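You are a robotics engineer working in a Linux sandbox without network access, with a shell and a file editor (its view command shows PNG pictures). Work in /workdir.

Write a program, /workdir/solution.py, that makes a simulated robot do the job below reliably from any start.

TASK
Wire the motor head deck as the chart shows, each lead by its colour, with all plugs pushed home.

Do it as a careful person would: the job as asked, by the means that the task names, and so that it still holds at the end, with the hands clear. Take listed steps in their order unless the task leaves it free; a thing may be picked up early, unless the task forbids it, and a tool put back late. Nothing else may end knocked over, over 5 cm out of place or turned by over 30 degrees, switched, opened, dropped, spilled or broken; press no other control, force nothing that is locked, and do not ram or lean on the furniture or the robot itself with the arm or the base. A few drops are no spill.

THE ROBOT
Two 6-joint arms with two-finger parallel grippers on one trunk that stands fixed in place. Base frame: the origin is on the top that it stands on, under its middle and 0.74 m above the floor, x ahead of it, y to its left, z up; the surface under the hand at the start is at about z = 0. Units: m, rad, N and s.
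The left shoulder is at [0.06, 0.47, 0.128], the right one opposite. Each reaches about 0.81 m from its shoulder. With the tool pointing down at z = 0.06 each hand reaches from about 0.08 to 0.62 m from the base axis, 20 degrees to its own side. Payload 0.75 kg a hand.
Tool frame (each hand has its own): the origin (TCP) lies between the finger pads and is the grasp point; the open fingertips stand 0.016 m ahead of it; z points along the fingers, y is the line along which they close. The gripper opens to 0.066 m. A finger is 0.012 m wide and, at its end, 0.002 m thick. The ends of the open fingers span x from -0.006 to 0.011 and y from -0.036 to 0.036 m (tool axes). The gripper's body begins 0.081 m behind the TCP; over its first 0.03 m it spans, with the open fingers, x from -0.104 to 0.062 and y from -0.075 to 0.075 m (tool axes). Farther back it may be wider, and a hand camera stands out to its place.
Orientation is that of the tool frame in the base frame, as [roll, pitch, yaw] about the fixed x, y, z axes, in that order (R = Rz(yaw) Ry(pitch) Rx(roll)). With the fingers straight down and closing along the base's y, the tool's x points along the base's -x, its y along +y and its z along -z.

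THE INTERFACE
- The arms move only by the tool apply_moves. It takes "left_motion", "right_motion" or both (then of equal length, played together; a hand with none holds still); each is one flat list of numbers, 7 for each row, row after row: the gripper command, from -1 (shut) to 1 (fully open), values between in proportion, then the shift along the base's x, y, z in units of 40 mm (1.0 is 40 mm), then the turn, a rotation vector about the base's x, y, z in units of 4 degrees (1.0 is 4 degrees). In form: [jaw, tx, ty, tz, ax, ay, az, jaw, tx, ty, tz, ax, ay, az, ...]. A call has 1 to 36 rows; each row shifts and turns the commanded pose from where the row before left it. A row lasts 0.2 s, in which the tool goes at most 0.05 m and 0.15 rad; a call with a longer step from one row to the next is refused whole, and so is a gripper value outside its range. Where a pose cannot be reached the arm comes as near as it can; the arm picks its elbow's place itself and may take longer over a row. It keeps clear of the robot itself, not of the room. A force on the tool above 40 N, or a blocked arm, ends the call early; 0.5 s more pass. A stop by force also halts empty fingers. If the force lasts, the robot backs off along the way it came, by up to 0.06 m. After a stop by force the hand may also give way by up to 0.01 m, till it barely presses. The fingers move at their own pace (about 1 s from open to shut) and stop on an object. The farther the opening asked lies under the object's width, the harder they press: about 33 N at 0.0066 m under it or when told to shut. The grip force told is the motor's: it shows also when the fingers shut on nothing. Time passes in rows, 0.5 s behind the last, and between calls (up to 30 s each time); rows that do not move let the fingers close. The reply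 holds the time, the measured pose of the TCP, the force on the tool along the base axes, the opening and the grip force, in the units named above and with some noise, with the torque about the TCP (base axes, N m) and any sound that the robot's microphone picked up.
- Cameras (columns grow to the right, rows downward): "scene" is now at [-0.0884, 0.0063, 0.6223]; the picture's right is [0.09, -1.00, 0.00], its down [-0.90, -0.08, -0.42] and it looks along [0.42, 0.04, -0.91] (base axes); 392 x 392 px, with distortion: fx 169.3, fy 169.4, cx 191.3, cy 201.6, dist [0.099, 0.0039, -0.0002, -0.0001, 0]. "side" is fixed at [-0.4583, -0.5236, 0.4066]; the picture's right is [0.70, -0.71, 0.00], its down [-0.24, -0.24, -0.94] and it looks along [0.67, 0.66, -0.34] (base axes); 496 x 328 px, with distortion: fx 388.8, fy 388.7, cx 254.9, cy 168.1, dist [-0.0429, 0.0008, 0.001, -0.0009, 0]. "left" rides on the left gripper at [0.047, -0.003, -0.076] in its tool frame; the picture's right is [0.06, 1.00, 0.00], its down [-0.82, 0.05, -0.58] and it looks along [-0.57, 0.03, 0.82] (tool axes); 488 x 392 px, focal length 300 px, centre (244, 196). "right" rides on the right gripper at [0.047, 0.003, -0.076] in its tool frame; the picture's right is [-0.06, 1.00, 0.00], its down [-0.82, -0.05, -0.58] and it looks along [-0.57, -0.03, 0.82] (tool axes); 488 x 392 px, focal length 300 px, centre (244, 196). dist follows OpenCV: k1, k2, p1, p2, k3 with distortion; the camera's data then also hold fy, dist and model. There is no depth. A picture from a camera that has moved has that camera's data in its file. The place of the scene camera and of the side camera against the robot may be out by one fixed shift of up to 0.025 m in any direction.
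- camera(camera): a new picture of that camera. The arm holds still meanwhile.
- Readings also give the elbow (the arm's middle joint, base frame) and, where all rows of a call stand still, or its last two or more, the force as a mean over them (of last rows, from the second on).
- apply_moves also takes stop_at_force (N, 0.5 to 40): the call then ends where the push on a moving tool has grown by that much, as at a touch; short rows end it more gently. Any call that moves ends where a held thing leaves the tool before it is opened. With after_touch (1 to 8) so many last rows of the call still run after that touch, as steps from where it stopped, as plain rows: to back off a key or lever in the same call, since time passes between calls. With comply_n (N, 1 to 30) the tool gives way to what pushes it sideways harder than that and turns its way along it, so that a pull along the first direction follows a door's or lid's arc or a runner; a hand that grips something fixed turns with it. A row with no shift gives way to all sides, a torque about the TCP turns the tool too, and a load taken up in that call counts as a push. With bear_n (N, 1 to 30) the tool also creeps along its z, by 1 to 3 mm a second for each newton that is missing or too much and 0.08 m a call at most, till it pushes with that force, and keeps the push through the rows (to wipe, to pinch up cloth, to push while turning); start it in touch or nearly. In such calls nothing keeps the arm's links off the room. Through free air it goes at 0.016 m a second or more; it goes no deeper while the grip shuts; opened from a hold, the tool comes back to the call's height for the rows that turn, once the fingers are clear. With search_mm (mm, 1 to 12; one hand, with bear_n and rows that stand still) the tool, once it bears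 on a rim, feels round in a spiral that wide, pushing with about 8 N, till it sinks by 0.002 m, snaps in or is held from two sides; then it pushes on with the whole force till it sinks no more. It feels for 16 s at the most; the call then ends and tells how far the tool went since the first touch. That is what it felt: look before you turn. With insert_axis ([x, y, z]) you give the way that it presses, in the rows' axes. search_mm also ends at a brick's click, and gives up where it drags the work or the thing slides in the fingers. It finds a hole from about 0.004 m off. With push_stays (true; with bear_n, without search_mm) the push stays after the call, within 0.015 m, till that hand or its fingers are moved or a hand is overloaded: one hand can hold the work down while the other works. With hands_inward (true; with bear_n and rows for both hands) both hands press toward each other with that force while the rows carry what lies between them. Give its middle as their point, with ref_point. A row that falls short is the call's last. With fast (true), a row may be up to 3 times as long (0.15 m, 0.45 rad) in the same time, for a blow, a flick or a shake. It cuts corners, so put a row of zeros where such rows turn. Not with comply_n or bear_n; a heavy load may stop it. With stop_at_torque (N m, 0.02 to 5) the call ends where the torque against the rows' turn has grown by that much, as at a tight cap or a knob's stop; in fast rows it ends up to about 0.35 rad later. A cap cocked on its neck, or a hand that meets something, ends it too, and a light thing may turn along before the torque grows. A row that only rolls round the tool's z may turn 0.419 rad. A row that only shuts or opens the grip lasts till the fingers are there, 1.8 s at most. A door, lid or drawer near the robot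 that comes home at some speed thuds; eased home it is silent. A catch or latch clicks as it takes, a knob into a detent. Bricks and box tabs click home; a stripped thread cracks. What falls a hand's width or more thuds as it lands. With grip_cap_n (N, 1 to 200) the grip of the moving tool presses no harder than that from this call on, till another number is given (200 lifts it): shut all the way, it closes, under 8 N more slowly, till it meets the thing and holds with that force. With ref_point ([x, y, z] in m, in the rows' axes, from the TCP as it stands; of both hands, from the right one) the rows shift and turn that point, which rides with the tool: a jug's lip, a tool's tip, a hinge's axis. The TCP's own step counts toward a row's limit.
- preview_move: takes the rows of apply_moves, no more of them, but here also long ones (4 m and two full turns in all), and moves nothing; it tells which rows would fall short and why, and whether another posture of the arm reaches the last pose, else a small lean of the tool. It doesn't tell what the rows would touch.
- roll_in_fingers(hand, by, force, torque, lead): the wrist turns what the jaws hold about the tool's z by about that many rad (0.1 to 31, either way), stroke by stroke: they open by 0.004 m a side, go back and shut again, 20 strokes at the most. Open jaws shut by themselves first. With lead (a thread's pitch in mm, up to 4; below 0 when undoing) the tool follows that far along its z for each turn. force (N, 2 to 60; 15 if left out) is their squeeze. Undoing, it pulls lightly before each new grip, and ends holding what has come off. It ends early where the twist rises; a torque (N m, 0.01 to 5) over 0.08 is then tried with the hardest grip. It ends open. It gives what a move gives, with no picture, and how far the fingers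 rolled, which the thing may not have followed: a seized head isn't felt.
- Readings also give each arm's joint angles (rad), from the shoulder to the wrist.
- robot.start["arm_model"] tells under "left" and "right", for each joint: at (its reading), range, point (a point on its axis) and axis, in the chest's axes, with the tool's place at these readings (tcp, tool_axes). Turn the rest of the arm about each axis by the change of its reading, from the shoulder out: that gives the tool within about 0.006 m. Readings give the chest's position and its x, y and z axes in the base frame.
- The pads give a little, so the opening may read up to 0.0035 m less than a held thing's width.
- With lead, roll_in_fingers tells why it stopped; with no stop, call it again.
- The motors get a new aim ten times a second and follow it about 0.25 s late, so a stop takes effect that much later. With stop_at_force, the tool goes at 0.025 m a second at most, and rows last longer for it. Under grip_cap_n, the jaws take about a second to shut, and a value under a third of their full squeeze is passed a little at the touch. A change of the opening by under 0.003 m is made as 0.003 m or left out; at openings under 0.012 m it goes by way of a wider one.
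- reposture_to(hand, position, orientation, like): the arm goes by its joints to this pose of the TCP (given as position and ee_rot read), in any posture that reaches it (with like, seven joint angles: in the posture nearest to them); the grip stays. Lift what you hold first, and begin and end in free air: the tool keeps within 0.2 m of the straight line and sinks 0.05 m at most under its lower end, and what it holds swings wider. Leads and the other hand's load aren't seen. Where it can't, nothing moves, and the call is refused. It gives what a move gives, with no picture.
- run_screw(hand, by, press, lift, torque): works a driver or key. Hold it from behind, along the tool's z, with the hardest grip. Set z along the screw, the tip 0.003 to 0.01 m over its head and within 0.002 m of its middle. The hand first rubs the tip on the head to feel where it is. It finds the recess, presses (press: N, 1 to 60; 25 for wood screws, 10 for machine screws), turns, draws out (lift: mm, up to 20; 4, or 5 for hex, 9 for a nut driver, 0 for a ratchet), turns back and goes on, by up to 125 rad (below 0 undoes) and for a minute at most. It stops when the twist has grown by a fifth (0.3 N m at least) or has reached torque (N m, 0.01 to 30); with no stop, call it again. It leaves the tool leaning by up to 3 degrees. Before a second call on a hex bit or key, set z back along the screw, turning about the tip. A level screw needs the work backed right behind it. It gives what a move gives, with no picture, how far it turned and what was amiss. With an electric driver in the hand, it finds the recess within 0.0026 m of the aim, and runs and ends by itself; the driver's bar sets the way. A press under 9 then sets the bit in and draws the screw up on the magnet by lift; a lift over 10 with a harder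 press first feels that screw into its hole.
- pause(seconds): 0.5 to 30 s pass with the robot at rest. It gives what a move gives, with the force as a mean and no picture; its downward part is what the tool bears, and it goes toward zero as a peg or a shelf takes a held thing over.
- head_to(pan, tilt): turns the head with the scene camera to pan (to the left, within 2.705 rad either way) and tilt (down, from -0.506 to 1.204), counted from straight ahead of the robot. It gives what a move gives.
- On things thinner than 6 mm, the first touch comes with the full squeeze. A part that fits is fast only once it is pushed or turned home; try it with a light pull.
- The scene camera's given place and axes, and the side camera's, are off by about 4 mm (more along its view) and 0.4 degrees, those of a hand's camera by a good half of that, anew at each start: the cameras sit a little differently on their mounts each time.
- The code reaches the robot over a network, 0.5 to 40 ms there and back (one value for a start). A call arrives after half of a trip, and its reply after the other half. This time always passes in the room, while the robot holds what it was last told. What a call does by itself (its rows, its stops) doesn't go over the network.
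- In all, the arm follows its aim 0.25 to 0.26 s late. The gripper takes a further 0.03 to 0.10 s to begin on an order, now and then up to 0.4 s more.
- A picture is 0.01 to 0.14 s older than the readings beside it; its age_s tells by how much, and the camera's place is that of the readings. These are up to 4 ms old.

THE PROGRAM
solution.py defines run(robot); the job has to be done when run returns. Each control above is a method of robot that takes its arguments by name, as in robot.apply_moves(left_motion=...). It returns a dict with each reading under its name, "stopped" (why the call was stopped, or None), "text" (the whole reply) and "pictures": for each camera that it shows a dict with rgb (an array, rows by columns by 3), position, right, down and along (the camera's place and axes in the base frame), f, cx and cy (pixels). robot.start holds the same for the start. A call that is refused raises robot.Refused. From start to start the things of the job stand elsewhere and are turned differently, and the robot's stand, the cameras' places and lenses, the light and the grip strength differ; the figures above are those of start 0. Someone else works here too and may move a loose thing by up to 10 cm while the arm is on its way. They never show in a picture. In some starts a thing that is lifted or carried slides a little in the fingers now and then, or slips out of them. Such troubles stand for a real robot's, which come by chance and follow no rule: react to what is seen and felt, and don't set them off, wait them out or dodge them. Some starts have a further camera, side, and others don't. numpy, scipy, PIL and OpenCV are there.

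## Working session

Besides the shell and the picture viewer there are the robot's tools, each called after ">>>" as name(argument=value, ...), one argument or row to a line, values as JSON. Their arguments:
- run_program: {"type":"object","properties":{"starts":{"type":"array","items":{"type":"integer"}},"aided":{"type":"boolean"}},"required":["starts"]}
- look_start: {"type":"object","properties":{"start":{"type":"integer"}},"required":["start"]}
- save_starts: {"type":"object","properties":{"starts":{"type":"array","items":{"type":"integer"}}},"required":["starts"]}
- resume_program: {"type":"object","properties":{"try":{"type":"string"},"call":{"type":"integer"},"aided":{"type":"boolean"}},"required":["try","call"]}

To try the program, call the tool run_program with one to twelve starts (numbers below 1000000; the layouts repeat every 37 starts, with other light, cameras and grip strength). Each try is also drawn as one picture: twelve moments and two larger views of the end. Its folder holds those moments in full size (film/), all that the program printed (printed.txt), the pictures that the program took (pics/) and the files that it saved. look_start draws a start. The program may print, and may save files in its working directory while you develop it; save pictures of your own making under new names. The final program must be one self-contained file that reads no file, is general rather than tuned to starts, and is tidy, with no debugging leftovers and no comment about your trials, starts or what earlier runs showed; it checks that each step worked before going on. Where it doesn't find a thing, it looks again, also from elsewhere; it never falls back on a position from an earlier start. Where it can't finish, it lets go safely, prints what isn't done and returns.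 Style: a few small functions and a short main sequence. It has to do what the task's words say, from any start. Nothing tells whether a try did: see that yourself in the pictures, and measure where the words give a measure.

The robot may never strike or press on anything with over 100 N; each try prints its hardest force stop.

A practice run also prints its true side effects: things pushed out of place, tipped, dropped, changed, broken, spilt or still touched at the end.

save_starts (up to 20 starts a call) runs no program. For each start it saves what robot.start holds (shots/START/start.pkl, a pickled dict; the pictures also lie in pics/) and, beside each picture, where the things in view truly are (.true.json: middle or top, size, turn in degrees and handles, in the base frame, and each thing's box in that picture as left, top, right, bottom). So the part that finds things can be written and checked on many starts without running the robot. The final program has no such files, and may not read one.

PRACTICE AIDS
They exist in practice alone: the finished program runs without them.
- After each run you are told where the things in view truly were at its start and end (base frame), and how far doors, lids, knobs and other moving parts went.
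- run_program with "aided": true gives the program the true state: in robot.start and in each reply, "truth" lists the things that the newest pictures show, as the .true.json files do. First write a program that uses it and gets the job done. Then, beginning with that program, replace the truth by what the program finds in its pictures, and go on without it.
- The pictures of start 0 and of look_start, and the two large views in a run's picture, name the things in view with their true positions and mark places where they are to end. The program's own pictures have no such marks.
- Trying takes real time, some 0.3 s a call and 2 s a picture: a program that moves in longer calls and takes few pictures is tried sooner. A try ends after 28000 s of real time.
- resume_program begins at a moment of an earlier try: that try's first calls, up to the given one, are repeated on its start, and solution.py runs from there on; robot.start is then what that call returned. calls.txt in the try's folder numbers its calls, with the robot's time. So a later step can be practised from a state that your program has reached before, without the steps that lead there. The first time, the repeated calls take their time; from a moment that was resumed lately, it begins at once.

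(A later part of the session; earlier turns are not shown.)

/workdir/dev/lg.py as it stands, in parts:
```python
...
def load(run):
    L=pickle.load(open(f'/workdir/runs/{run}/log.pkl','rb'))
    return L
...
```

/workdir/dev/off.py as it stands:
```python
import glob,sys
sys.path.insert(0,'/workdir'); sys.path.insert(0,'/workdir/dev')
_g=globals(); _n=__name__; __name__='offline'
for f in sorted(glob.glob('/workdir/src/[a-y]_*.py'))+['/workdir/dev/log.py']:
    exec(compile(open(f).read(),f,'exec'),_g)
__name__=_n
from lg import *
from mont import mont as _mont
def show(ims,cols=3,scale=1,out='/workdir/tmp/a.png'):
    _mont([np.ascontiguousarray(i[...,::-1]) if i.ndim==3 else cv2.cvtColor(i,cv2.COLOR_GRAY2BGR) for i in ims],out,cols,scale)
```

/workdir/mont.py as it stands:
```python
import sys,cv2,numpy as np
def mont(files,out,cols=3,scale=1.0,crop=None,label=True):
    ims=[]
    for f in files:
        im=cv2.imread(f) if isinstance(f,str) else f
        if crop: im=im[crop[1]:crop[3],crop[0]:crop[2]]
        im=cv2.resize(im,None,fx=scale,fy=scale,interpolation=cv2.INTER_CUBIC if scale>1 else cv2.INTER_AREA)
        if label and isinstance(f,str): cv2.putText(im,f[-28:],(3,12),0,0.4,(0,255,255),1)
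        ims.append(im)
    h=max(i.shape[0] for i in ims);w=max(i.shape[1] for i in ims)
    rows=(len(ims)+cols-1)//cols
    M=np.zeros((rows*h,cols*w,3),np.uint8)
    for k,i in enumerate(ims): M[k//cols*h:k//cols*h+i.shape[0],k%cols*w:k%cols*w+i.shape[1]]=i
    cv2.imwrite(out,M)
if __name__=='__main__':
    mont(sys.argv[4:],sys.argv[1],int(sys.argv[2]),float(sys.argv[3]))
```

```bash
cd /workdir && for s in 0 2; do echo "---- $s"; cut -c1-170 runs/021_start$s/notes.txt | grep -v -e calib -e "probe NO" -e " lane " -e " push " -e " down " -e " width " -e " swing " | head -150; done
```

```text
---- 0
  95.6 #62 {'brown': [71.0, 211.0], 'black': [-4.0, -171.0], 'blue': [-131.0, 172.0], 'green': [-18.0, 384.0], 'red': [-121.0, -214.0], 'white': [-172.0, -323.0]}
  99.1 #64 ===== black BOARD L misses 0
  99.1 #64 survey black [(0.9, [-5.0, -207.0], -165, 0.0), (0.83, [-33.0, -178.0], -167, 0.0)]
 100.8 #68 black hover 0.88 [ 0.13 -0.48] -165
 121.5 #85 held 5.4 slant 26 slid [-0.59  0.47 -1.18] true slant 27 dz -1.2
 121.5 #85 route -10 [  13.83 -137.32]
 138.8 #92 over BOARD L 0.96 [-0.4 -1. ] (array([209.,  -6.,  77.]), -26.0, 0)
 173.3 #133 FAILED (array([211.,   0.,  64.]), -27.0, 1)
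 181.1 #138 held 5.5 slant 28 slid [-1.13  0.45 -1.02] true slant 27 dz -0.6
 181.1 #138 route -90 [  13.83 -137.32]
 196.9 #145 over BOARD L 0.97 [-1.  -0.4] (array([208.,  -3.,  77.]), -106.0, 1)
 231.9 #187 FAILED (array([212.,  -5.,  64.]), -107.0, 1)
 242.6 #193 held 5.4 slant 28 slid [-0.91  0.47 -1.35] true slant 27 dz -1.5
 242.6 #193 route -50 [  13.83 -137.32]
 257.0 #199 over BOARD L 0.97 [-0.6 -0.6] (array([207.,  -3.,  77.]), -67.0, 1)
 292.9 #241 FAILED (array([210.,  -4.,  66.]), -67.0, 1)
 302.4 #246 held 5.5 slant 27 slid [-1.34  0.43 -0.48] true slant 28 dz -0.8
 302.4 #246 route 30 [  13.83 -137.32]
 316.4 #252 over BOARD L 0.97 [-0.4  0. ] (array([209.,  -6.,  77.]), 13.0, 1)
 348.8 #291 FAILED (array([208.,   0.,  64.]), 13.0, 2)
 355.4 #295 TROUBLE the plug did not go into BOARD L
 358.7 #297 ===== black BOARD L misses 1
 358.7 #297 survey black [(0.84, [70.0, -183.0], -75, 0.0)]
 362.9 #301 black hover 0.88 [ 0.15 -0.48] -73
 379.3 #315 held 4.5 slant 22 slid [-2.6   0.64  1.01] true slant 20 dz -2.0
 380.5 #317 held 5.0 slant 21 slid [-2.88  0.39  1.43] true slant 21 dz -1.9
 380.5 #317 route -10 [  13.83 -137.32]
 398.4 #324 over BOARD L 0.97 [-0.2 -1. ] (array([208.,  -6.,  77.]), -117.0, 1)
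 439.4 #371 FAILED (array([210.,  -2.,  64.]), -118.0, 1)
 447.1 #376 held 5.9 slant 23 slid [-2.59  0.41  0.73] true slant 21 dz -2.2
 447.1 #376 route -90 [  13.83 -137.32]
 463.0 #383 over BOARD L 0.98 [-1.  -0.4] (array([207.,  -2.,  78.]), 162.0, 2)
 499.6 #426 FAILED (array([209.,  -5.,  64.]), 162.0, 2)
 510.3 #432 held 5.7 slant 21 slid [-3.18  0.39  1.69] true slant 21 dz -0.9
 510.3 #432 route -50 [  13.83 -137.32]
 526.1 #439 over BOARD L 0.98 [-0.8 -0.8] (array([207.,  -4.,  78.]), -158.0, 0)
 558.6 #478 FAILED (array([211.,  -4.,  64.]), -158.0, 0)
 567.7 #483 held 5.9 slant 23 slid [-3.15  0.39  1.3 ] true slant 21 dz -1.9
 567.7 #483 route 30 [  13.83 -137.32]
 581.6 #489 over BOARD L 0.95 [-0.2 -0.2] (array([209.,  -7.,  76.]), -78.0, 1)
 615.0 #529 FAILED (array([207.,  -2.,  64.]), -78.0, 2)
 620.8 #533 TROUBLE the plug did not go into BOARD L
 624.2 #535 ===== black BOARD L misses 2
 624.2 #535 survey black [(0.77, [84.0, -170.0], -45, 0.0), (0.75, [72.0, -186.0], -15, 0.01), (0.75, [72.0, -186.0], 165, 0.07)]
 629.4 #539 black hover 0.88 [ 2.83 -2.83] -45
 642.3 #549 ===== black BOARD L misses 0
 642.3 #549 survey black [(0.71, [45.0, -175.0], -43, 0.0), (0.76, [10.0, -229.0], 17, 0.33)]
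 649.1 #553 black hover 0.82 [ 0.63 -1.34] -39
 665.1 #567 held 3.8 slant 16 slid [ 0.69 -1.01  2.5 ] true slant 15 dz -7.4
 666.3 #569 held 3.5 slant 26 slid [-1.09  0.41  2.13] true slant 15 dz -5.7
 667.5 #571 held 3.8 slant 26 slid [-0.56  0.68  1.54] true slant 15 dz -5.8
 667.5 #571 route -10 [  13.83 -137.32]
 684.9 #578 over BOARD L 0.62 [-0.2 -0.6] (array([207.,  -9.,  80.]), 153.0, 11)
 721.9 #622 FAILED (array([208.,  -5.,  64.]), 152.0, 9)
 729.6 #627 held 4.1 slant 19 slid [-1.26  0.89  3.38] true slant 18 dz -6.1
 730.8 #629 held 4.1 slant 21 slid [-2.34  0.6   4.03] true slant 17 dz -4.5
 731.9 #631 held 4.1 slant 21 slid [-2.34  0.6   4.03] true slant 18 dz -4.0
 731.9 #631 route -90 [  13.83 -137.32]
 747.6 #638 over BOARD L 0.97 [-0.8 -0.4] (array([207.,  -2.,  80.]), 72.0, 3)
 780.4 #677 FAILED (array([212.,  -5.,  66.]), 72.0, 3)
 791.0 #683 held 4.3 slant 21 slid [-2.62  0.6   4.32] true slant 18 dz -3.9
 792.2 #685 held 4.2 slant 26 slid [-1.71  0.62  2.84] true slant 18 dz -4.7
 793.4 #687 held 4.2 slant 21 slid [-3.2   0.58  4.87] true slant 18 dz -3.4
 793.4 #687 route -50 [  13.83 -137.32]
 807.5 #693 over BOARD L 0.96 [-1.  -0.8] (array([206.,  -3.,  80.]), 112.0, 3)
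 843.1 #735 FAILED (array([210.,  -6.,  64.]), 112.0, 3)
 852.2 #740 held 4.4 slant 21 slid [-2.62  0.6   4.32] true slant 18 dz -4.7
 853.3 #742 held 4.3 slant 27 slid [-1.97  0.6   3.18] true slant 18 dz -4.1
 854.7 #744 held 4.3 slant 27 slid [-1.97  0.6   3.18] true slant 18 dz -4.4
 854.7 #744 route 30 [  13.83 -137.32]
 868.7 #750 over BOARD L 0.55 [-0.4  0.2] (array([209., -10.,  78.]), -168.0, 9)
 902.9 #791 FAILED (array([210.,  -5.,  64.]), -168.0, 9)
 909.3 #795 TROUBLE the plug did not go into BOARD L
 912.7 #797 ===== black BOARD L misses 1
 912.7 #797 survey black [(0.88, [24.0, -215.0], 34, 0.0), (0.86, [83.0, -208.0], -120, 0.0)]
 915.6 #801 black hover 0.88 [ 0.62 -0.93] -120
 926.1 #810 TROUBLE the plug does not sit in the fingers as needed
 929.4 #812 ===== black BOARD L misses 2
 929.4 #812 survey black [(0.73, [78.0, -194.0], 120, 0.0), (0.69, [32.0, -254.0], 180, 0.0), (0.69, [32.0, -254.0], 0, 0.0)]
 932.6 #816 black hover 0.83 [ 0.9  -7.56] 120
 942.2 #826 TROUBLE the fingers did not get it alone
 944.8 #828 ===== black BOARD L misses 3
 944.8 #828 survey black [(0.82, [21.0, -214.0], 51, 0.0), (0.84, [52.0, -206.0], -94, 0.23)]
 948.3 #832 black hover 0.87 [ 1.   -1.45] -96
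 965.0 #846 held 5.1 slant 29 slid [-1.93  0.43 -0.53] true slant 30 dz -0.3
 965.0 #846 route -20 [   4.12 -139.47]
 978.4 #852 over BOARD L 0.98 [-0.2 -1. ] (array([208.,  -3.,  80.]), -127.0, 1)
1014.5 #895 FAILED (array([212.,   0.,  64.]), -128.0, 2)
1022.9 #900 held 5.3 slant 32 slid [-1.82  0.43 -1.25] true slant 31 dz -1.1
1022.9 #900 route -90 [   4.12 -139.47]
1038.4 #907 over BOARD L 0.97 [-1.2 -0.4] (array([208.,  -3.,  77.]), 163.0, 1)
1072.9 #949 FAILED (array([211.,  -6.,  64.]), 163.0, 1)
1083.6 #955 held 5.6 slant 33 slid [-1.8   0.45 -1.33] true slant 32 dz -1.1
1083.6 #955 route 20 [   4.12 -139.47]
1097.2 #961 over BOARD L 0.95 [-0.2 -0.2] (array([209.,  -7.,  74.]), -87.0, 0)
1127.6 #997 FAILED (array([208.,  -2.,  64.]), -87.0, 1)
1137.8 #1003 held 5.5 slant 32 slid [-2.03  0.43 -0.92] true slant 32 dz -1.4
1137.8 #1003 route 90 [   4.12 -139.47]
1147.7 #1009 over BOARD L 0.97 [-1.   0.8] (array([210.,  -4.,  76.]), -18.0, 0)
1180.1 #1048 FAILED (array([203.,  -3.,  64.]), -18.0, 1)
1188.1 #1052 TROUBLE the plug did not go into BOARD L
1191.5 #1054 ===== black BOARD L misses 4
1191.5 #1054 survey black [(0.89, [35.0, -243.0], -4, 0.0), (0.86, [25.0, -191.0], -152, 0.0)]
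1203.3 #1061 TROUBLE it is no longer where it was
1211.8 #1064 ===== black BOARD L misses 5
1211.8 #1064 survey black [(0.75, [76.0, -228.0], 90, 0.0), (0.75, [76.0, -228.0], -90, 0.0), (0.74, [72.0, -198.0], 105, 0.0)]
1215.6 #1068 black hover 0.88 [ 0. -4.] -90
1223.1 #1076 TROUBLE the fingers did not get it alone
1227.5 #1080 ===== blue MAINS N misses 0
1227.5 #1080 survey blue []
1229.2 #1082 survey blue [(0.92, [-160.0, 181.0], 163, 0.0), (0.91, [-149.0, 142.0], 165, 0.0)]
1230.9 #1086 blue hover 0.94 [-0.48  0.13] 165
1249.5 #1104 held 5.0 slant 24 slid [-0.68 -1.17 -1.71] true slant 23 dz -1.1
1250.6 #1106 held 4.9 slant 24 slid [-0.68 -1.17 -1.71] true slant 23 dz -1.9
1250.6 #1106 route -80 [-69.   139.47]
1265.5 #1112 over MAINS N 0.96 [-1.  -2.2] (array([203., 125.,  76.]), 125.0, 1)
1300.0 #1153 FAILED (array([196., 120.,  64.]), 125.0, 1)
1310.6 #1159 held 5.3 slant 24 slid [-1.22 -1.15 -1.12] true slant 24 dz -1.6
1310.6 #1159 route 90 [-69.   139.47]
1321.1 #1165 over MAINS N 0.96 [-3.2  0.6] (array([201., 122.,  76.]), -67.0, 1)
1354.7 #1204 FAILED (array([202., 122.,  64.]), -66.0, 1)
1360.8 #1209 held 5.3 slant 24 slid [-1.22 -1.15 -1.12] true slant 25 dz -0.8
1360.8 #1209 route -40 [-69.   139.47]
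1374.8 #1215 over MAINS N 0.95 [-1.  -1.2] (array([199., 125.,  75.]), 165.0, 1)
1389.6 #1232 probe YES [-1.4   2.04  5.34] [-3.33  0.57 -1.67] 3.8 [-3.18  0.51 -4.91] 5.0
1391.0 #1234    !  [('heard', 'snap')]
1391.8 #1236 HOME (array([198., 121.,  50.]), 164.0, 2)
1398.7 #1241 ===== blue BOARD N misses 0
1398.7 #1241 survey blue [(0.93, [-126.0, 193.0], 111, 0.0)]
1402.0 #1245 blue hover 0.94 [ 2.1  -2.78] 113
1419.9 #1260 held 5.6 slant 21 slid [-2.31 -1.1   0.9 ] true slant 22 dz -0.6
1419.9 #1260 route 20 [ 3.42 -5.49]
1427.2 #1263 over BOARD N 0.98 [3.2 0. ] (array([206., -39.,  76.]), -51.0, 0)
1453.4 #1293 probe YES [-1.52 -0.05  5.84] [-0.08  2.2  -1.49] 1.8 [-0.39  2.68 -4.53] 4.5
1454.1 #1294    !  [('heard', 'snap')]
1455.7 #1297 HOME (array([208., -39.,  50.]), -52.0, 0)
---- 2
  93.7 #62 {'brown': [-75.0, 188.0], 'black': [-144.0, -143.0], 'blue': [55.0, 300.0], 'green': [-137.0, 312.0], 'red': [-151.0, -327.0], 'white': [19.0, -298.0]}
  96.4 #64 ===== brown MAINS L misses 0
  96.4 #64 survey brown [(0.94, [-124.0, 223.0], 176, 0.0), (0.94, [-105.0, 188.0], 178, 0.0)]
  98.6 #68 brown hover 0.92 [-1.    0.07] 176
 114.9 #83 held 5.8 slant 29 slid [-0.13  0.2  -1.65] true slant 29 dz -0.6
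 114.9 #83 route 60 [-59.82 159.27]
 124.3 #89 over MAINS L 0.95 [ 0.2 -0.6] (array([298., 105.,  75.]), -86.0, 0)
 129.2 #95 probe YES [-0.74 -0.4   4.32] [-0.51  0.35 -2.29] 3.0 [-0.15  0.78 -4.51] 5.6
 130.0 #96    !  [('heard', 'snap')]
 131.4 #99 HOME (array([298., 104.,  50.]), -86.0, 0)
 137.1 #104 ===== brown SWITCH IN misses 0
 137.1 #104 survey brown [(0.9, [-29.0, 244.0], 120, 0.0)]
 140.0 #108 brown hover 0.87 [-1.11 -1.22] 124
 157.5 #122 held 5.8 slant 22 slid [-3.6   0.12 -0.  ] true slant 22 dz -1.2
 157.5 #122 route 50 [-104.53   83.7 ]
 165.7 #125 over SWITCH IN 0.98 [-0.4 -0.8] (array([238.,  18.,  79.]), -18.0, 1)
 192.4 #158 FAILED (array([243.,  14.,  68.]), -18.0, 1)
 200.4 #163 held 5.6 slant 22 slid [-3.6   0.12 -0.  ] true slant 22 dz -1.0
 200.4 #163 route -90 [-104.53   83.7 ]
 211.2 #167 over SWITCH IN 0.49 [-3.6 -2.8] (array([241.,  18.,  81.]), -158.0, 0)
 243.4 #208 FAILED (array([235.,  17.,  68.]), -158.0, 0)
 253.8 #214 held 5.4 slant 23 slid [-3.27  0.31 -0.52] true slant 22 dz -2.2
 253.8 #214 route 90 [-104.53   83.7 ]
 259.9 #217 over SWITCH IN 0.97 [ 0.  -0.4] (array([238.,  17.,  79.]), 22.0, 1)
 293.9 #259 FAILED (array([241.,  17.,  68.]), 22.0, 0)
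 299.9 #264 held 5.5 slant 24 slid [-2.87  0.05 -1.07] true slant 22 dz -2.8
 299.9 #264 route 10 [-71.63  60.95]
 307.0 #267 over SWITCH IN 0.99 [-0.4 -1.4] (array([240.,  21.,  79.]), -58.0, 2)
 343.7 #311 FAILED (array([238.,  15.,  69.]), -58.0, 2)
 349.8 #315 TROUBLE the plug did not go into SWITCH IN
 353.3 #317 ===== brown SWITCH IN misses 1
 353.3 #317 survey brown []
 354.8 #319 survey brown []
 356.2 #321 survey brown []
 358.1 #323 survey brown []
 364.9 #327 unplug [-0.58 -0.49 -2.3 ] 9.9
 367.0 #330    !  [('heard', 'pop')]
 367.8 #331 pulled (array([297., 104.,  82.]), -86.0, 1)
 367.8 #331 route 60 [-59.82 159.27]
 379.2 #338 over MAINS L 0.95 [ 0. -1.] (array([297., 103.,  76.]), -86.0, 1)
 408.9 #374 FAILED (array([305., 103.,  64.]), -86.0, 1)
 415.8 #379 held 5.3 slant 32 slid [-2.19  0.02 -2.02] true slant 31 dz -1.7
 415.8 #379 route -90 [-59.82 159.27]
 430.9 #386 over MAINS L 0.95 [0.4 0.8] (array([301., 104.,  77.]), 125.0, 0)
 465.4 #428 FAILED (array([296., 102.,  64.]), 124.0, 1)
 476.2 #434 held 4.4 slant 31 slid [-2.78  0.23 -0.68] true slant 32 dz -0.1
 477.3 #436 held 4.9 slant 31 slid [-2.78  0.23 -0.68] true slant 31 dz -0.1
 477.3 #436 route 20 [-59.82 159.27]
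 487.3 #442 over MAINS L 0.96 [ 0.  -0.8] (array([298., 104.,  76.]), -126.0, 1)
 518.6 #480 FAILED (array([299., 101.,  64.]), -126.0, 0)
 527.8 #485 held 5.2 slant 31 slid [-2.51  0.23 -1.48] true slant 31 dz -0.8
 527.8 #485 route -50 [-59.82 159.27]
 541.6 #491 over MAINS L 0.96 [-0.4  0.4] (array([300., 105.,  76.]), 164.0, 1)
 572.0 #528 FAILED (array([299., 100.,  64.]), 164.0, 1)
 578.3 #532 TROUBLE the plug did not go into MAINS L
 581.9 #534 ===== brown MAINS L misses 2
 581.9 #534 survey brown [(0.82, [-74.0, 210.0], -135, 0.0), (0.82, [-74.0, 210.0], 45, 0.02), (0.73, [-86.0, 201.0], -150, 0.02)]
 585.0 #538 brown hover 0.77 [-2.83 -5.66] 45
 592.1 #541 brown hover 0.8 [0. 0.] 45
 598.8 #548 TROUBLE the fingers did not get it alone
 604.8 #550 ===== brown MAINS L misses 3
 604.8 #550 survey brown [(0.82, [-41.0, 231.0], -54, 0.0)]
 609.3 #554 brown hover 0.71 [-0.6  -0.86] -54
 625.0 #571 held 5.2 slant 23 slid [-1.99  0.11  2.45] true slant 22 dz -1.0
 625.0 #571 route 60 [-59.82 159.27]
 634.3 #577 over MAINS L 0.95 [-0.6 -1. ] (array([297., 103.,  75.]), 3.0, 1)
 667.0 #618 FAILED (array([300., 103.,  64.]), 3.0, 1)
 674.4 #623 held 4.9 slant 24 slid [-1.38 -0.17  1.45] true slant 22 dz -2.0
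 675.5 #625 held 5.0 slant 24 slid [-1.38  0.08  1.45] true slant 22 dz -2.8
 675.5 #625 route -90 [-59.82 159.27]
 689.7 #631 over MAINS L 0.96 [0.  0.6] (array([300., 105.,  76.]), -146.0, 1)
 720.5 #669 FAILED (array([297., 102.,  64.]), -147.0, 1)
 731.1 #675 held 5.6 slant 24 slid [-1.38  0.08  1.45] true slant 23 dz -2.4
 731.1 #675 route 20 [-59.82 159.27]
 741.4 #681 over MAINS L 0.96 [ 0.2 -0.8] (array([298., 105.,  77.]), -37.0, 1)
 764.7 #708 probe YES [-0.36 -0.32  4.16] [ 0.3   2.17 -2.05] 4.1 [ 0.41  2.2  -5.25] 4.3
 765.4 #709    !  [('heard', 'snap')]
 766.8 #712 HOME (array([298., 104.,  50.]), -37.0, 0)
 772.9 #717 ===== brown SWITCH IN misses 0
 772.9 #717 survey brown []
 774.3 #719 survey brown []
 775.6 #721 survey brown []
 777.4 #723 survey brown []
 785.7 #729 unplug [-0.72 -0.89  1.22] 9.9
 787.8 #732    !  [('heard', 'pop')]
 788.5 #733 pulled (array([296., 104.,  84.]), -37.0, 3)
 788.5 #733 route 60 [-59.82 159.27]
 800.0 #740 over MAINS L 0.96 [ 0.4 -1. ] (array([298., 104.,  76.]), 3.0, 2)
 835.0 #783 FAILED (array([303., 102.,  64.]), 3.0, 3)
 841.8 #788 held 5.0 slant 34 slid [ 1.13  0.17 -1.65] true slant 33 dz -0.9
 841.8 #788 route -90 [-59.82 159.27]
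 856.9 #795 over MAINS L 0.95 [0.4 0.2] (array([302., 103.,  77.]), -146.0, 1)
 888.5 #834 FAILED (array([298., 101.,  64.]), -146.0, 1)
 899.3 #840 held 5.2 slant 34 slid [ 1.14  0.26 -1.65] true slant 33 dz -0.7
 899.3 #840 route 20 [-59.82 159.27]
 909.1 #846 over MAINS L 0.83 [ 0.2 -1. ] (array([298., 103.,  77.]), -36.0, 1)
 939.1 #883 FAILED (array([303.,  98.,  64.]), -37.0, 5)
 948.2 #888 held 4.9 slant 41 slid [ 0.57  0.2  -1.52] true slant 40 dz -1.0
 949.3 #890 held 5.7 slant 41 slid [ 0.51  0.17 -1.5 ] true slant 40 dz -0.8
 957.1 #899 held 4.8 slant 24 slid [ 0.32  0.2  -1.35] true slant 24 dz -0.8
 958.2 #901 held 5.5 slant 24 slid [ 0.04  0.22 -1.07] true slant 24 dz -0.8
 958.2 #901 route -50 [-59.82 159.27]
 971.3 #907 over MAINS L 0.95 [-0.4  0. ] (array([300., 104.,  77.]), -106.0, 1)
1008.9 #952 FAILED (array([298., 100.,  64.]), -107.0, 3)
1015.0 #956 TROUBLE the plug did not go into MAINS L
1018.5 #958 ===== brown MAINS L misses 1
1018.5 #958 survey brown [(0.75, [-106.0, 201.0], 30, 0.0)]
1025.4 #962 brown hover 0.71 [-1.3  -0.75] 34
1045.5 #979 held 3.5 slant 19 slid [-0.13 -0.22  1.05] true slant 15 dz -5.6
1046.6 #981 held 3.8 slant 19 slid [ 0.3  -0.25  0.33] true slant 15 dz -7.0
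1047.7 #983 held 3.9 slant 19 slid [ 0.3  -0.25  0.33] true slant 15 dz -6.8
1047.7 #983 route 60 [-59.82 159.27]
1057.0 #989 over MAINS L 0.95 [-0.4 -0.6] (array([293., 102.,  80.]), 48.0, 4)
1077.4 #1013 probe YES [0.43 0.22 4.08] [-1.09  0.48 -3.23] 2.6 [-0.73 -0.21 -5.65] 4.2
1078.9 #1015    !  [('heard', 'snap')]
1079.6 #1017 HOME (array([298., 104.,  50.]), 48.0, 1)
1085.3 #1022 ===== brown SWITCH IN misses 0
1085.3 #1022 survey brown []
1086.7 #1024 survey brown [(0.73, [-47.0, 171.0], -103, 0.2)]
1093.8 #1030 TROUBLE it is no longer where it was
1097.1 #1032 ===== brown SWITCH IN misses 1
1097.1 #1032 survey brown []
1098.2 #1034 survey brown []
1099.4 #1036 survey brown []
1101.1 #1038 survey brown []
1108.5 #1043 unplug [ 1.22 -0.24  0.05] 12.5
1110.7 #1046    !  [('heard', 'pop')]
1111.5 #1047 pulled (array([297., 105.,  84.]), 47.0, 1)
1111.5 #1047 route 60 [-59.82 159.27]
1123.0 #1054 over MAINS L 0.95 [ 0.2 -0.8] (array([298., 104.,  77.]), 48.0, 0)
1150.3 #1088 FAILED (array([303., 103.,  64.]), 47.0, 0)
1157.1 #1093 held 4.8 slant 31 slid [0.07 0.23 0.51] true slant 30 dz -1.1
1158.2 #1095 held 5.0 slant 34 slid [ 0.77  0.17 -1.9 ] true slant 30 dz -2.7
1158.2 #1095 route -90 [-59.82 159.27]
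1173.1 #1102 over MAINS L 0.95 [0.2 1. ] (array([302., 105.,  78.]), -102.0, 3)
1205.1 #1141 FAILED (array([299., 103.,  64.]), -101.0, 4)
1215.8 #1147 held 4.7 slant 34 slid [ 0.77  0.17 -1.9 ] true slant 30 dz -2.7
1217.0 #1149 held 5.1 slant 36 slid [ 1.14 -0.11 -3.06] true slant 31 dz -3.6
1217.0 #1149 route 20 [-59.82 159.27]
1226.5 #1155 over MAINS L 0.52 [ 0.4 -1. ] (array([295., 106.,  77.]), 8.0, 5)
1235.6 #1166 probe YES [-0.14  2.57  3.62] [-1.38  0.71 -1.76] 2.6 [-1.67  0.88 -5.12] 6.4
1238.0 #1169    !  [('heard', 'snap')]
1238.7 #1171 HOME (array([298., 104.,  50.]), 8.0, 2)
1246.6 #1178 ===== black BOARD L misses 0
1246.6 #1178 survey black []
1248.3 #1180 survey black [(0.9, [-174.0, -144.0], 180, 0.0), (0.89, [-193.0, -110.0], 178, 0.0)]
1249.9 #1184 black hover 0.87 [-0.   0.5] 180
1267.3 #1200 held 6.1 slant 27 slid [-1.15  0.68 -0.33] true slant 27 dz -0.5
1267.3 #1200 route 70 [ -63.85 -130.52]
1281.6 #1206 over BOARD L 0.98 [ 0.  -0.4] (array([308., -56.,  76.]), 40.0, 1)
```

```bash
cd /workdir && cut -c1-170 runs/021_start0/notes.txt | grep -e "probe" -e over -e FAILED -e HOME | head -75; cat dev/lg.py
```

```text
 100.8 #68 black hover 0.88 [ 0.13 -0.48] -165
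 138.8 #92 over BOARD L 0.96 [-0.4 -1. ] (array([209.,  -6.,  77.]), -26.0, 0)
 144.3 #98 probe NO  [-1.81 -1.13  4.61] [-0.64 -0.54 -1.22] 1.6 [-2.   -0.2  -3.25] 2.3
 148.6 #103 probe NO  [-1.52 -1.97  4.81] [-2.18 -0.64  1.62] 7.0
 152.9 #108 probe NO  [ 1.38 -0.43  3.63] [-2.49  0.12  0.69] 7.5
 157.2 #113 probe NO  [0.24 0.37 5.78] [-2.01  2.04  1.87] 10.1
 161.3 #118 probe NO  [0.04 0.94 4.23] [-0.38 -1.69  0.36] 9.4
 164.9 #122 probe NO  [0.05 0.26 4.01] [ 0.04 -0.63  1.59] 5.5
 169.2 #127 probe NO  [-0.09 -0.39  4.68] [-2.59 -0.09  0.88] 4.0
 173.3 #132 probe NO  [-1.32 -0.08  4.35] [-2.29 -1.08  1.5 ] 9.7
 173.3 #133 FAILED (array([211.,   0.,  64.]), -27.0, 1)
 196.9 #145 over BOARD L 0.97 [-1.  -0.4] (array([208.,  -3.,  77.]), -106.0, 1)
 201.0 #150 probe NO  [ 0.86 -0.63  2.76] [ 0.16  0.33 -0.9 ] 1.4
 205.4 #155 probe NO  [0.21 1.13 4.47] [ 0.15 -1.49  0.8 ] 0.2
 210.9 #161 probe NO  [ 0.63 -0.79  5.97] [-1.56  0.07 -2.14] 2.6 [-1.7   0.24 -3.67] 4.8
 215.0 #166 probe NO  [ 0.43 -0.5   4.26] [ 1.59  0.24 -0.71] 2.3
 219.1 #171 probe NO  [-1.17  2.33  3.19] [-0.06 -0.74  0.91] 1.5
 223.5 #176 probe NO  [-0.14 -2.35  4.68] [-0.75 -1.2   0.75] 10.3
 227.6 #181 probe NO  [ 1.68 -0.12  3.02] [-0.37 -1.17  0.77] 3.0
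 231.9 #186 probe NO  [-1.    0.52  6.62] [-0.77 -1.27  0.78] 5.0
 231.9 #187 FAILED (array([212.,  -5.,  64.]), -107.0, 1)
 257.0 #199 over BOARD L 0.97 [-0.6 -0.6] (array([207.,  -3.,  77.]), -67.0, 1)
 261.1 #204 probe NO  [-0.65  0.93  3.64] [-0.26 -1.28  1.32] 0.8
 265.6 #209 probe NO  [ 0.12 -1.19  4.77] [ 0.39 -1.2  -0.73] 1.3
 270.9 #215 probe NO  [ 0.98 -0.05  5.31] [-0.84 -0.08 -2.41] 4.6 [-1.58 -0.55 -2.19] 7.7
 275.0 #220 probe NO  [0.24 1.18 3.48] [-1.62 -1.73  1.28] 1.6
 280.5 #226 probe NO  [ 0.38 -2.59  4.81] [ 0.16  0.17 -2.03] 5.2 [-2.33 -1.03 -3.06] 2.7
 286.1 #232 probe NO  [ 0.5  -0.53  4.9 ] [-0.89  0.42 -1.67] 2.9 [-1.58  0.   -1.99] 9.6
 288.8 #235 probe NO  [-0.55 -0.18  4.07] [-0.16 -1.12  0.49] 1.4
 292.9 #240 probe NO  [-0.88  1.31  3.53] [-1.78 -0.34 -0.07] 1.5
 292.9 #241 FAILED (array([210.,  -4.,  66.]), -67.0, 1)
 316.4 #252 over BOARD L 0.97 [-0.4  0. ] (array([209.,  -6.,  77.]), 13.0, 1)
 320.8 #257 probe NO  [1.24 1.13 4.39] [-2.04  0.08 -1.  ] 1.4
 325.1 #262 probe NO  [ 0.42 -0.34  5.46] [-1.45  0.4   0.25] 7.6
 327.7 #265 probe NO  [-0.1   0.22  3.83] [-1.13  0.22  0.79] 1.5
 331.8 #270 probe NO  [0.15 0.03 3.94] [-2.46  0.47  1.28] 5.1
 336.1 #275 probe NO  [-0.01 -0.66  4.53] [-1.58 -1.07  0.65] 1.7
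 340.4 #280 probe NO  [-0.46 -0.26  3.87] [-0.39 -0.07  0.22] 4.2
 344.7 #285 probe NO  [-1.39  1.15  4.89] [-1.44  0.73  1.01] 12.0
 348.8 #290 probe NO  [ 0.28 -0.72  3.08] [-2.06  0.3   1.19] 4.2
 348.8 #291 FAILED (array([208.,   0.,  64.]), 13.0, 2)
 362.9 #301 black hover 0.88 [ 0.15 -0.48] -73
 398.4 #324 over BOARD L 0.97 [-0.2 -1. ] (array([208.,  -6.,  77.]), -117.0, 1)
 402.5 #329 probe NO  [0.7  0.02 2.11] [-0.27 -0.78  0.26] 1.1
 407.8 #335 probe NO  [ 0.57 -0.04  3.89] [-1.14  1.51 -1.24] 6.5 [-1.88 -0.88 -4.48] 4.0
 413.3 #341 probe NO  [-0.73  2.63  4.6 ] [ 0.52 -0.12 -1.51] 6.6 [-0.02 -0.11 -1.4 ] 11.2
 418.5 #347 probe NO  [ 0.51 -0.41  3.98] [ 1.38  1.87 -1.03] 7.8 [-0.23  0.45 -2.32] 4.0
 424.1 #353 probe NO  [0.66 1.25 3.48] [ 0.54 -1.39 -1.14] 5.7 [-1.97 -0.97 -1.74] 5.5
 429.7 #359 probe NO  [0.13 1.04 5.17] [-2.34  1.21 -1.56] 0.6 [-2.75  0.7  -2.57] 9.2
 434.1 #364 probe NO  [0.35 1.38 4.5 ] [-0.75 -0.63  0.75] 0.9
 439.4 #370 probe NO  [-1.12  0.55  3.7 ] [-1.21 -0.16 -1.32] 8.0 [-2.92 -1.07 -1.26] 9.5
 439.4 #371 FAILED (array([210.,  -2.,  64.]), -118.0, 1)
 463.0 #383 over BOARD L 0.98 [-1.  -0.4] (array([207.,  -2.,  78.]), 162.0, 2)
 467.1 #388 probe NO  [ 0.82 -0.31  2.03] [ 0.51 -0.78  0.52] 1.1
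 471.2 #393 probe NO  [0.06 1.48 3.54] [-1.2  -2.12  1.2 ] 0.3
 475.5 #398 probe NO  [0.77 0.2  5.51] [ 1.45 -2.27 -0.5 ] 0.2
 479.6 #403 probe NO  [-0.24  0.    3.48] [-0.5  -0.39  0.73] 1.0
 485.1 #409 probe NO  [-0.53 -0.52  5.25] [-2.72  0.76 -1.6 ] 1.0 [-2.79  0.59 -1.67] 8.7
 489.1 #413 probe NO  [ 0.22 -0.27  4.2 ] [-2.19 -1.17 -1.27] 1.4 [-2.13 -1.   -1.7 ] 8.8
 494.4 #419 probe NO  [ 1.41 -0.81  5.33] [ 0.79  0.06 -2.22] 5.6 [ 0.78 -0.3  -1.8 ] 11.1
 499.6 #425 probe NO  [-2.09  2.19  3.33] [-0.43  2.12 -1.92] 3.1 [ 0.14 -1.01 -1.9 ] 5.2
 499.6 #426 FAILED (array([209.,  -5.,  64.]), 162.0, 2)
 526.1 #439 over BOARD L 0.98 [-0.8 -0.8] (array([207.,  -4.,  78.]), -158.0, 0)
 530.6 #444 probe NO  [ 0.25 -3.34  4.65] [ 0.73 -0.12 -0.86] 2.7
 534.7 #449 probe NO  [-0.55 -0.99  3.71] [ 0.95 -0.18 -0.16] 3.7
 539.0 #454 probe NO  [2.77 1.05 2.08] [-1.05  1.25 -0.05] 3.1
 541.6 #457 probe NO  [-0.16 -0.26  4.42] [-0.44 -1.29  0.37] 0.0
 546.1 #462 probe NO  [ 0.12 -3.46  5.31] [-0.94 -0.16 -0.19] 5.6
 550.2 #467 probe NO  [ 2.34 -0.13  1.92] [-2.31  0.46  0.65] 2.2
 554.5 #472 probe NO  [-0.71  2.    4.26] [-1.37  0.47  0.19] 0.3
 558.6 #477 probe NO  [ 0.21 -0.8   3.71] [-0.49  0.05 -0.02] 9.2
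 558.6 #478 FAILED (array([211.,  -4.,  64.]), -158.0, 0)
 581.6 #489 over BOARD L 0.95 [-0.2 -0.2] (array([209.,  -7.,  76.]), -78.0, 1)
 587.1 #495 probe NO  [ 3.08 -2.8   1.51] [-1.96  0.58 -1.28] 3.5 [-2.62  0.71 -1.22] 12.0
 590.5 #499 probe NO  [ 0.14 -0.38  3.94] [-0.56  0.51  0.08] 3.7
import pickle,cv2,numpy as np
np.set_printoptions(precision=2,suppress=True,linewidth=200)
def load(run):
    L=pickle.load(open(f'/workdir/runs/{run}/log.pkl','rb'))
    return L
def pic(l):
    c,p=next(iter(l['reply']['pictures'].items())); p=dict(p); p['rgb']=cv2.imdecode(p['rgb'],1); return p
def things(l):
    t=l['reply'].get('truth') or []
    return t['things'] if isinstance(t,dict) else t
```

```bash
cd /workdir && cat > dev/t40.py <<'E'
from off import *
L=load('021_start0'); C=[l for l in L if 'call' in l]
for i in range(90,104):
    l=C[i]; r=l['reply']; print(i,l['call'],{k:(len(v)//7 if isinstance(v,list) else v) for k,v in l['args'].items()}, r.get('right_position'), [ (t['centre'],t.get('tilt')) for t in r.get('truth',[]) if t['name']=='black bullet plug'] if 'truth' in r else None)
print(C[95]['reply']['text'])
E
python3 dev/t40.py; sed -n 1,200p src_v2/g_plug.py
```

```text
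90 apply_moves {'right_motion': 1} [0.2074, -0.0067, 0.0902] [([0.342, -0.158, 0.006], 87), ([0.209, -0.006, 0.077], 0)]
91 camera {'camera': 'right'} None [([0.342, -0.158, 0.006], 87), ([0.209, -0.006, 0.077], 0)]
92 apply_moves {'right_motion': 1} [0.2048, -0.0075, 0.081] [([0.342, -0.158, 0.006], 87), ([0.206, -0.006, 0.068], 1)]
93 apply_moves {'right_motion': 1} [0.2056, -0.0076, 0.0802] [([0.343, -0.158, 0.006], 87), ([0.207, -0.006, 0.067], 1)]
94 apply_moves {'right_motion': 1} [0.2069, -0.0094, 0.0817] [([0.343, -0.158, 0.006], 87), ([0.208, -0.009, 0.068], 0)]
95 apply_moves {'right_motion': 1} [0.2058, -0.0064, 0.0828] [([0.343, -0.158, 0.006], 87), ([0.208, -0.005, 0.07], 1)]
96 apply_moves {'right_motion': 4} [0.2055, -0.0077, 0.0767] [([0.343, -0.158, 0.007], 86), ([0.207, -0.007, 0.063], 1)]
97 apply_moves {'right_motion': 3} [0.2062, -0.0068, 0.0746] [([0.343, -0.158, 0.007], 86), ([0.208, -0.006, 0.061], 1)]
98 apply_moves {'right_motion': 1} [0.2056, -0.0077, 0.0769] [([0.344, -0.158, 0.007], 86), ([0.207, -0.007, 0.064], 1)]
99 apply_moves {'right_motion': 1} [0.209, -0.007, 0.079] [([0.344, -0.158, 0.007], 86), ([0.211, -0.006, 0.066], 0)]
100 apply_moves {'right_motion': 1} [0.2082, -0.0063, 0.0801] [([0.344, -0.158, 0.007], 86), ([0.21, -0.005, 0.067], 1)]
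101 apply_moves {'right_motion': 1} [0.2063, -0.0043, 0.0802] [([0.344, -0.158, 0.007], 87), ([0.208, -0.003, 0.067], 1)]
102 apply_moves {'right_motion': 4} [0.2069, -0.004, 0.0772] [([0.344, -0.158, 0.007], 86), ([0.209, -0.003, 0.064], 1)]
103 apply_moves {'right_motion': 1} [0.2066, -0.0082, 0.0784] [([0.344, -0.158, 0.007], 86), ([0.208, -0.007, 0.065], 1)]
t: 141.8
left_position: [0.4036, 0.3539, 0.1934]
left_ee_rot: [3.133, -0.438, 3.012]
left_ft_force: [-1.1, 0.5, 0.3]
left_torque: [0.01, -0.02, -0.06]
left_gripper_width: 0.0659
left_grip_force: 0.1
left_joint angles: [0.293, 0.305, 0.0, 1.339, 0.065, 1.93, 0.169]
left_elbow: [0.2009, 0.4282, 0.396]
right_position: [0.2058, -0.0064, 0.0828]
right_ee_rot: [-3.133, 0.464, -2.114]
right_ft_force: [1.1, 3.9, -0.6]
right_torque: [-0.05, 0.0, 0.05]
right_gripper_width: 0.0097
right_grip_force: 33.1
right_joint angles: [1.323, 0.264, 0.0, 1.798, -0.23, 0.651, 0.449]
right_elbow: [0.0931, -0.339, 0.4021]
right joints allow a turn about the tool's z of: [2.618, -3.491]
chest position: [0.0001, -0.0003, 0.1279]
chest axes: [[1.0, 0.0, 0.0], [0.0, 1.0, 0.0], [0.0, 0.0, 1.0]]
head pan, tilt: [-0.002, 1.101]


# ---------------------------------------------------------------- plugging in

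def gap(points, *line):
    """The least distance, seen from above, between the points and a line with corners."""
    along = np.concatenate([np.linspace(a, b, 40) for a, b in zip(line, line[1:])])
    return min((np.linalg.norm((along - point)[:, :2], axis=1).min() for point in points), default=1)


def socket_poses(arm, deck, socket, held):
    """The hand's poses that stand the held plug on the socket, those that face the shoulder first."""
    place = deck.sockets[socket]
    poses = [hand_pose(bearing(arm.shoulder - place) + aside * DEG, -slant_of(held), place, held[:3, 3]) for aside in sorted(range(-90, 91, 10), key=abs)]
    return [pose for pose in poses if deck.suits(arm, shifted(pose, -0.02 * Z), shifted(pose, 0.06 * Z))]


def best_slant(arm, deck, socket):
    for slant in np.arange(28, 54, 4) * DEG:
        if all(socket_poses(arm, deck, socket, held_pose(slant + change)) for change in (-4 * DEG, 2 * DEG)):
            return slant
    raise Trouble(f"{socket} is out of the {arm.name} hand's reach")


def stand_up(arm, deck, socket, held, angles):
    """Turns the plug in the fingers till it can be stood on the socket; gives its pose in the hand."""
    slant = best_slant(arm, deck, socket)
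    for attempt in range(5):
        if slant_of(held) < slant + 9 * DEG and socket_poses(arm, deck, socket, held):
            return held
        if slant_of(held) < slant or attempt == 4:
            raise Trouble("the plug would not turn in the fingers as needed")
        turn_upright(arm, deck, held, slant, angles[attempt // 2 % len(angles)])
        held = measure_held(arm, deck, angles[attempt // 2 % len(angles):])


def plan_route(arm, deck, socket, held, anchor):
    """The hand's pose at the socket and a place to pass on the way, so that the cord trails clear of the empty sockets."""
    place, routes = deck.sockets[socket], []
    empty = [other for name, other in deck.sockets.items() if name not in deck.filled | {socket}]
    for (rank, pose), bend in itertools.product(enumerate(socket_poses(arm, deck, socket, held)), (0, 0.04, -0.04)):
        via, loop = (place + anchor) / 2 + bend * unit(np.cross(Z, place - anchor)), place - 0.03 * level(heading_of(pose))
        if bend == 0 or deck.covers(anchor, -0.01) and deck.suits(arm, shifted(pose, (via - place) * [1, 1, 0] + 0.05 * Z)):
            clear = min(gap(empty, place, loop, via, anchor), 0.025) + min(gap([place], loop, via), 0.022)
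            routes.append((clear - 0.0002 * rank - 0.03 * abs(bend), pose, via))
    return max(routes, key=lambda route: route[0])[1:]


def carry_over(arm, deck, socket, held, anchor):
    """Carries the plug to just above the socket, no higher than need be, so that the lead's other end is not dragged along."""
    (pose, via), tip, place = plan_route(arm, deck, socket, held, anchor), held[:3, 3], deck.sockets[socket]
    start = carry(arm.tool(), tip)
    height = 0.105 if gap([deck.sockets[name] for name in deck.filled], start, via, place) < 0.035 else 0.075
    note("route", round(np.degrees(heading_of(pose) - bearing(arm.shoulder - place) + np.pi) % 360 - 180), deck.local(via)[:2] / MM, height)
    arm.move(shifted(arm.tool(), (height - 0.01 - start[2]) * Z), *(shifted(pose, np.r_[stop[:2], height] - place) for stop in (via, place)), shifted(pose, 0.02 * Z))
    return pose


def depth(arm, deck, socket, held):
    return deck.sockets[socket][2] - carry(arm.tool(), held[:3, 3])[2]


def feel_for_socket(arm, deck, socket, held, pose):
    """Lets the pin feel its way into the socket; tells whether it went in."""
    tip = held[:3, 3]
    arm.settle(shifted(pose, 0.008 * Z), tip)
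    view = arm.look()
    keep(view=view.pose, tool=view.tool, mount=view.mount, tag="over", colour=arm.colour, socket=socket, held=held)
    note("over", socket, (carry(arm.tool(), tip) - deck.sockets[socket]) / MM, true_plug(arm, arm.colour))
    check_grip(arm)
    arm.heard = ""
    arm.play(rest=1, bear_n=12, search_mm=4, insert_axis=[0, 0, -1])
    note("searched", (carry(arm.tool(), tip) - deck.sockets[socket]) / MM, "turned", step_between(pose, arm.tool())[3:] @ pose[:3, :3] / DEG)
    return depth(arm, deck, socket, held) > 0.004 and gap([carry(arm.tool(), tip)], deck.sockets[socket], deck.sockets[socket]) < 0.007


def push_home(arm, deck, socket, held):
    """Pushes straight down, harder and harder, till the plug is heard to snap in; tells whether it did."""
    home, push = shifted(arm.tool(), (depth(arm, deck, socket, held) - PIN) * Z), -12 * Z
    for _ in range(7):
        if "snap" in arm.heard or not arm.press([home], push, held[:3, 3]):
            break
        note("push", push, (carry(arm.tool(), held[:3, 3]) - deck.sockets[socket]) / MM, arm.force)
        if arm.force[2] > 35 or depth(arm, deck, socket, held) > PIN + 0.005:
            break
        push = push + 0.5 * arm.force * [1, 1, 0] - min(7, 37 - arm.force[2]) * Z
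    arm.press([arm.tool()], -2 * Z, held[:3, 3])
    return "snap" in arm.heard


def let_go(arm):
    arm.grip(0.02)
    pose = arm.tool()
    arm.move(shifted(pose, 0.025 * Z - 0.02 * pose[:3, 2]), shifted(pose, 0.06 * Z - 0.04 * pose[:3, 2]))


def plug_in(arm, deck, socket, held, angles, anchor):
    """Brings the held plug into the socket and lets go of it once it is home."""
    for _ in range(3):
        held = stand_up(arm, deck, socket, held, angles)
        pose = carry_over(arm, deck, socket, held, anchor)
        home = feel_for_socket(arm, deck, socket, held, pose) and push_home(arm, deck, socket, held)
        keep_view(arm, "home" if home else "failed", colour=arm.colour, socket=socket, held=held)
        note("HOME" if home else "FAILED", true_plug(arm, arm.colour))
        if home:
            deck.filled.add(socket)
            return let_go(arm)
        arm.press([shifted(pose, 0.03 * Z)], 0 * Z, PAD, step=0.01)
        held = measure_held(arm, deck, angles)
    raise Trouble(f"the plug did not go into {socket}")


def lay_down(arm, deck, angle):
    """Puts what the hand may hold on the bench beside the deck, and lifts the hand."""
    if arm.opening == 0 and arm.width > 0.002:
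        pose = hand_pose(heading_of(deck.pose) + angle, 15 * DEG, deck.rim(angle, 0.06) + 0.04 * Z)
        travel(arm, pose, 0.14 if deck.covers(arm.tool()[:3, 3]) else 0.07)
    arm.grip(0.025)
    rise(arm, 0.15)


def connect(arms, deck, colour, sockets, places):
    """Puts one more plug of this lead into one of its sockets."""
    arm, plug, bench = find_plug(arms, deck, colour, places.get(colour, search_places(deck, 1)[1]))
    arm.colour = colour  # dev
    places[colour] = plug[:3, 3]
    socket = min(set(sockets) - deck.filled, key=lambda name: np.linalg.norm(deck.sockets[name] - deck.rim(100 * DEG * arm.side)))
    first = [deck.sockets[name] for name in deck.filled & set(sockets)]
    angles = rim_places(arm, deck, bench, (first or [deck.sockets[socket]])[0])
    note("=====", colour, socket)
    try:
        plug_in(arm, deck, socket, take(arm, deck, colour, plug), angles, (first or [deck.rim(angles[0], 0.04)])[0])
    except Trouble:
        lay_down(arm, deck, angles[0])
        raise


def next_lead(deck, wiring):
    """Of these leads, the one that will lie farthest from the sockets of the others."""
    def clearance(colour):
        others = [deck.sockets[name] for other in wiring if other != colour for name in wiring[other]]
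        return gap(others, *(deck.sockets[name] for name in wiring[colour]))

    return max(wiring, key=clearance)


def wire(arms, deck, colour, sockets, places):
    for _ in range(5):
        if not deck.filled.issuperset(sockets):
            try:
                connect(arms, deck, colour, sockets, places)
            except Trouble as trouble:
                note("TROUBLE", trouble)
                print(f"{colour} lead: {trouble}")
```

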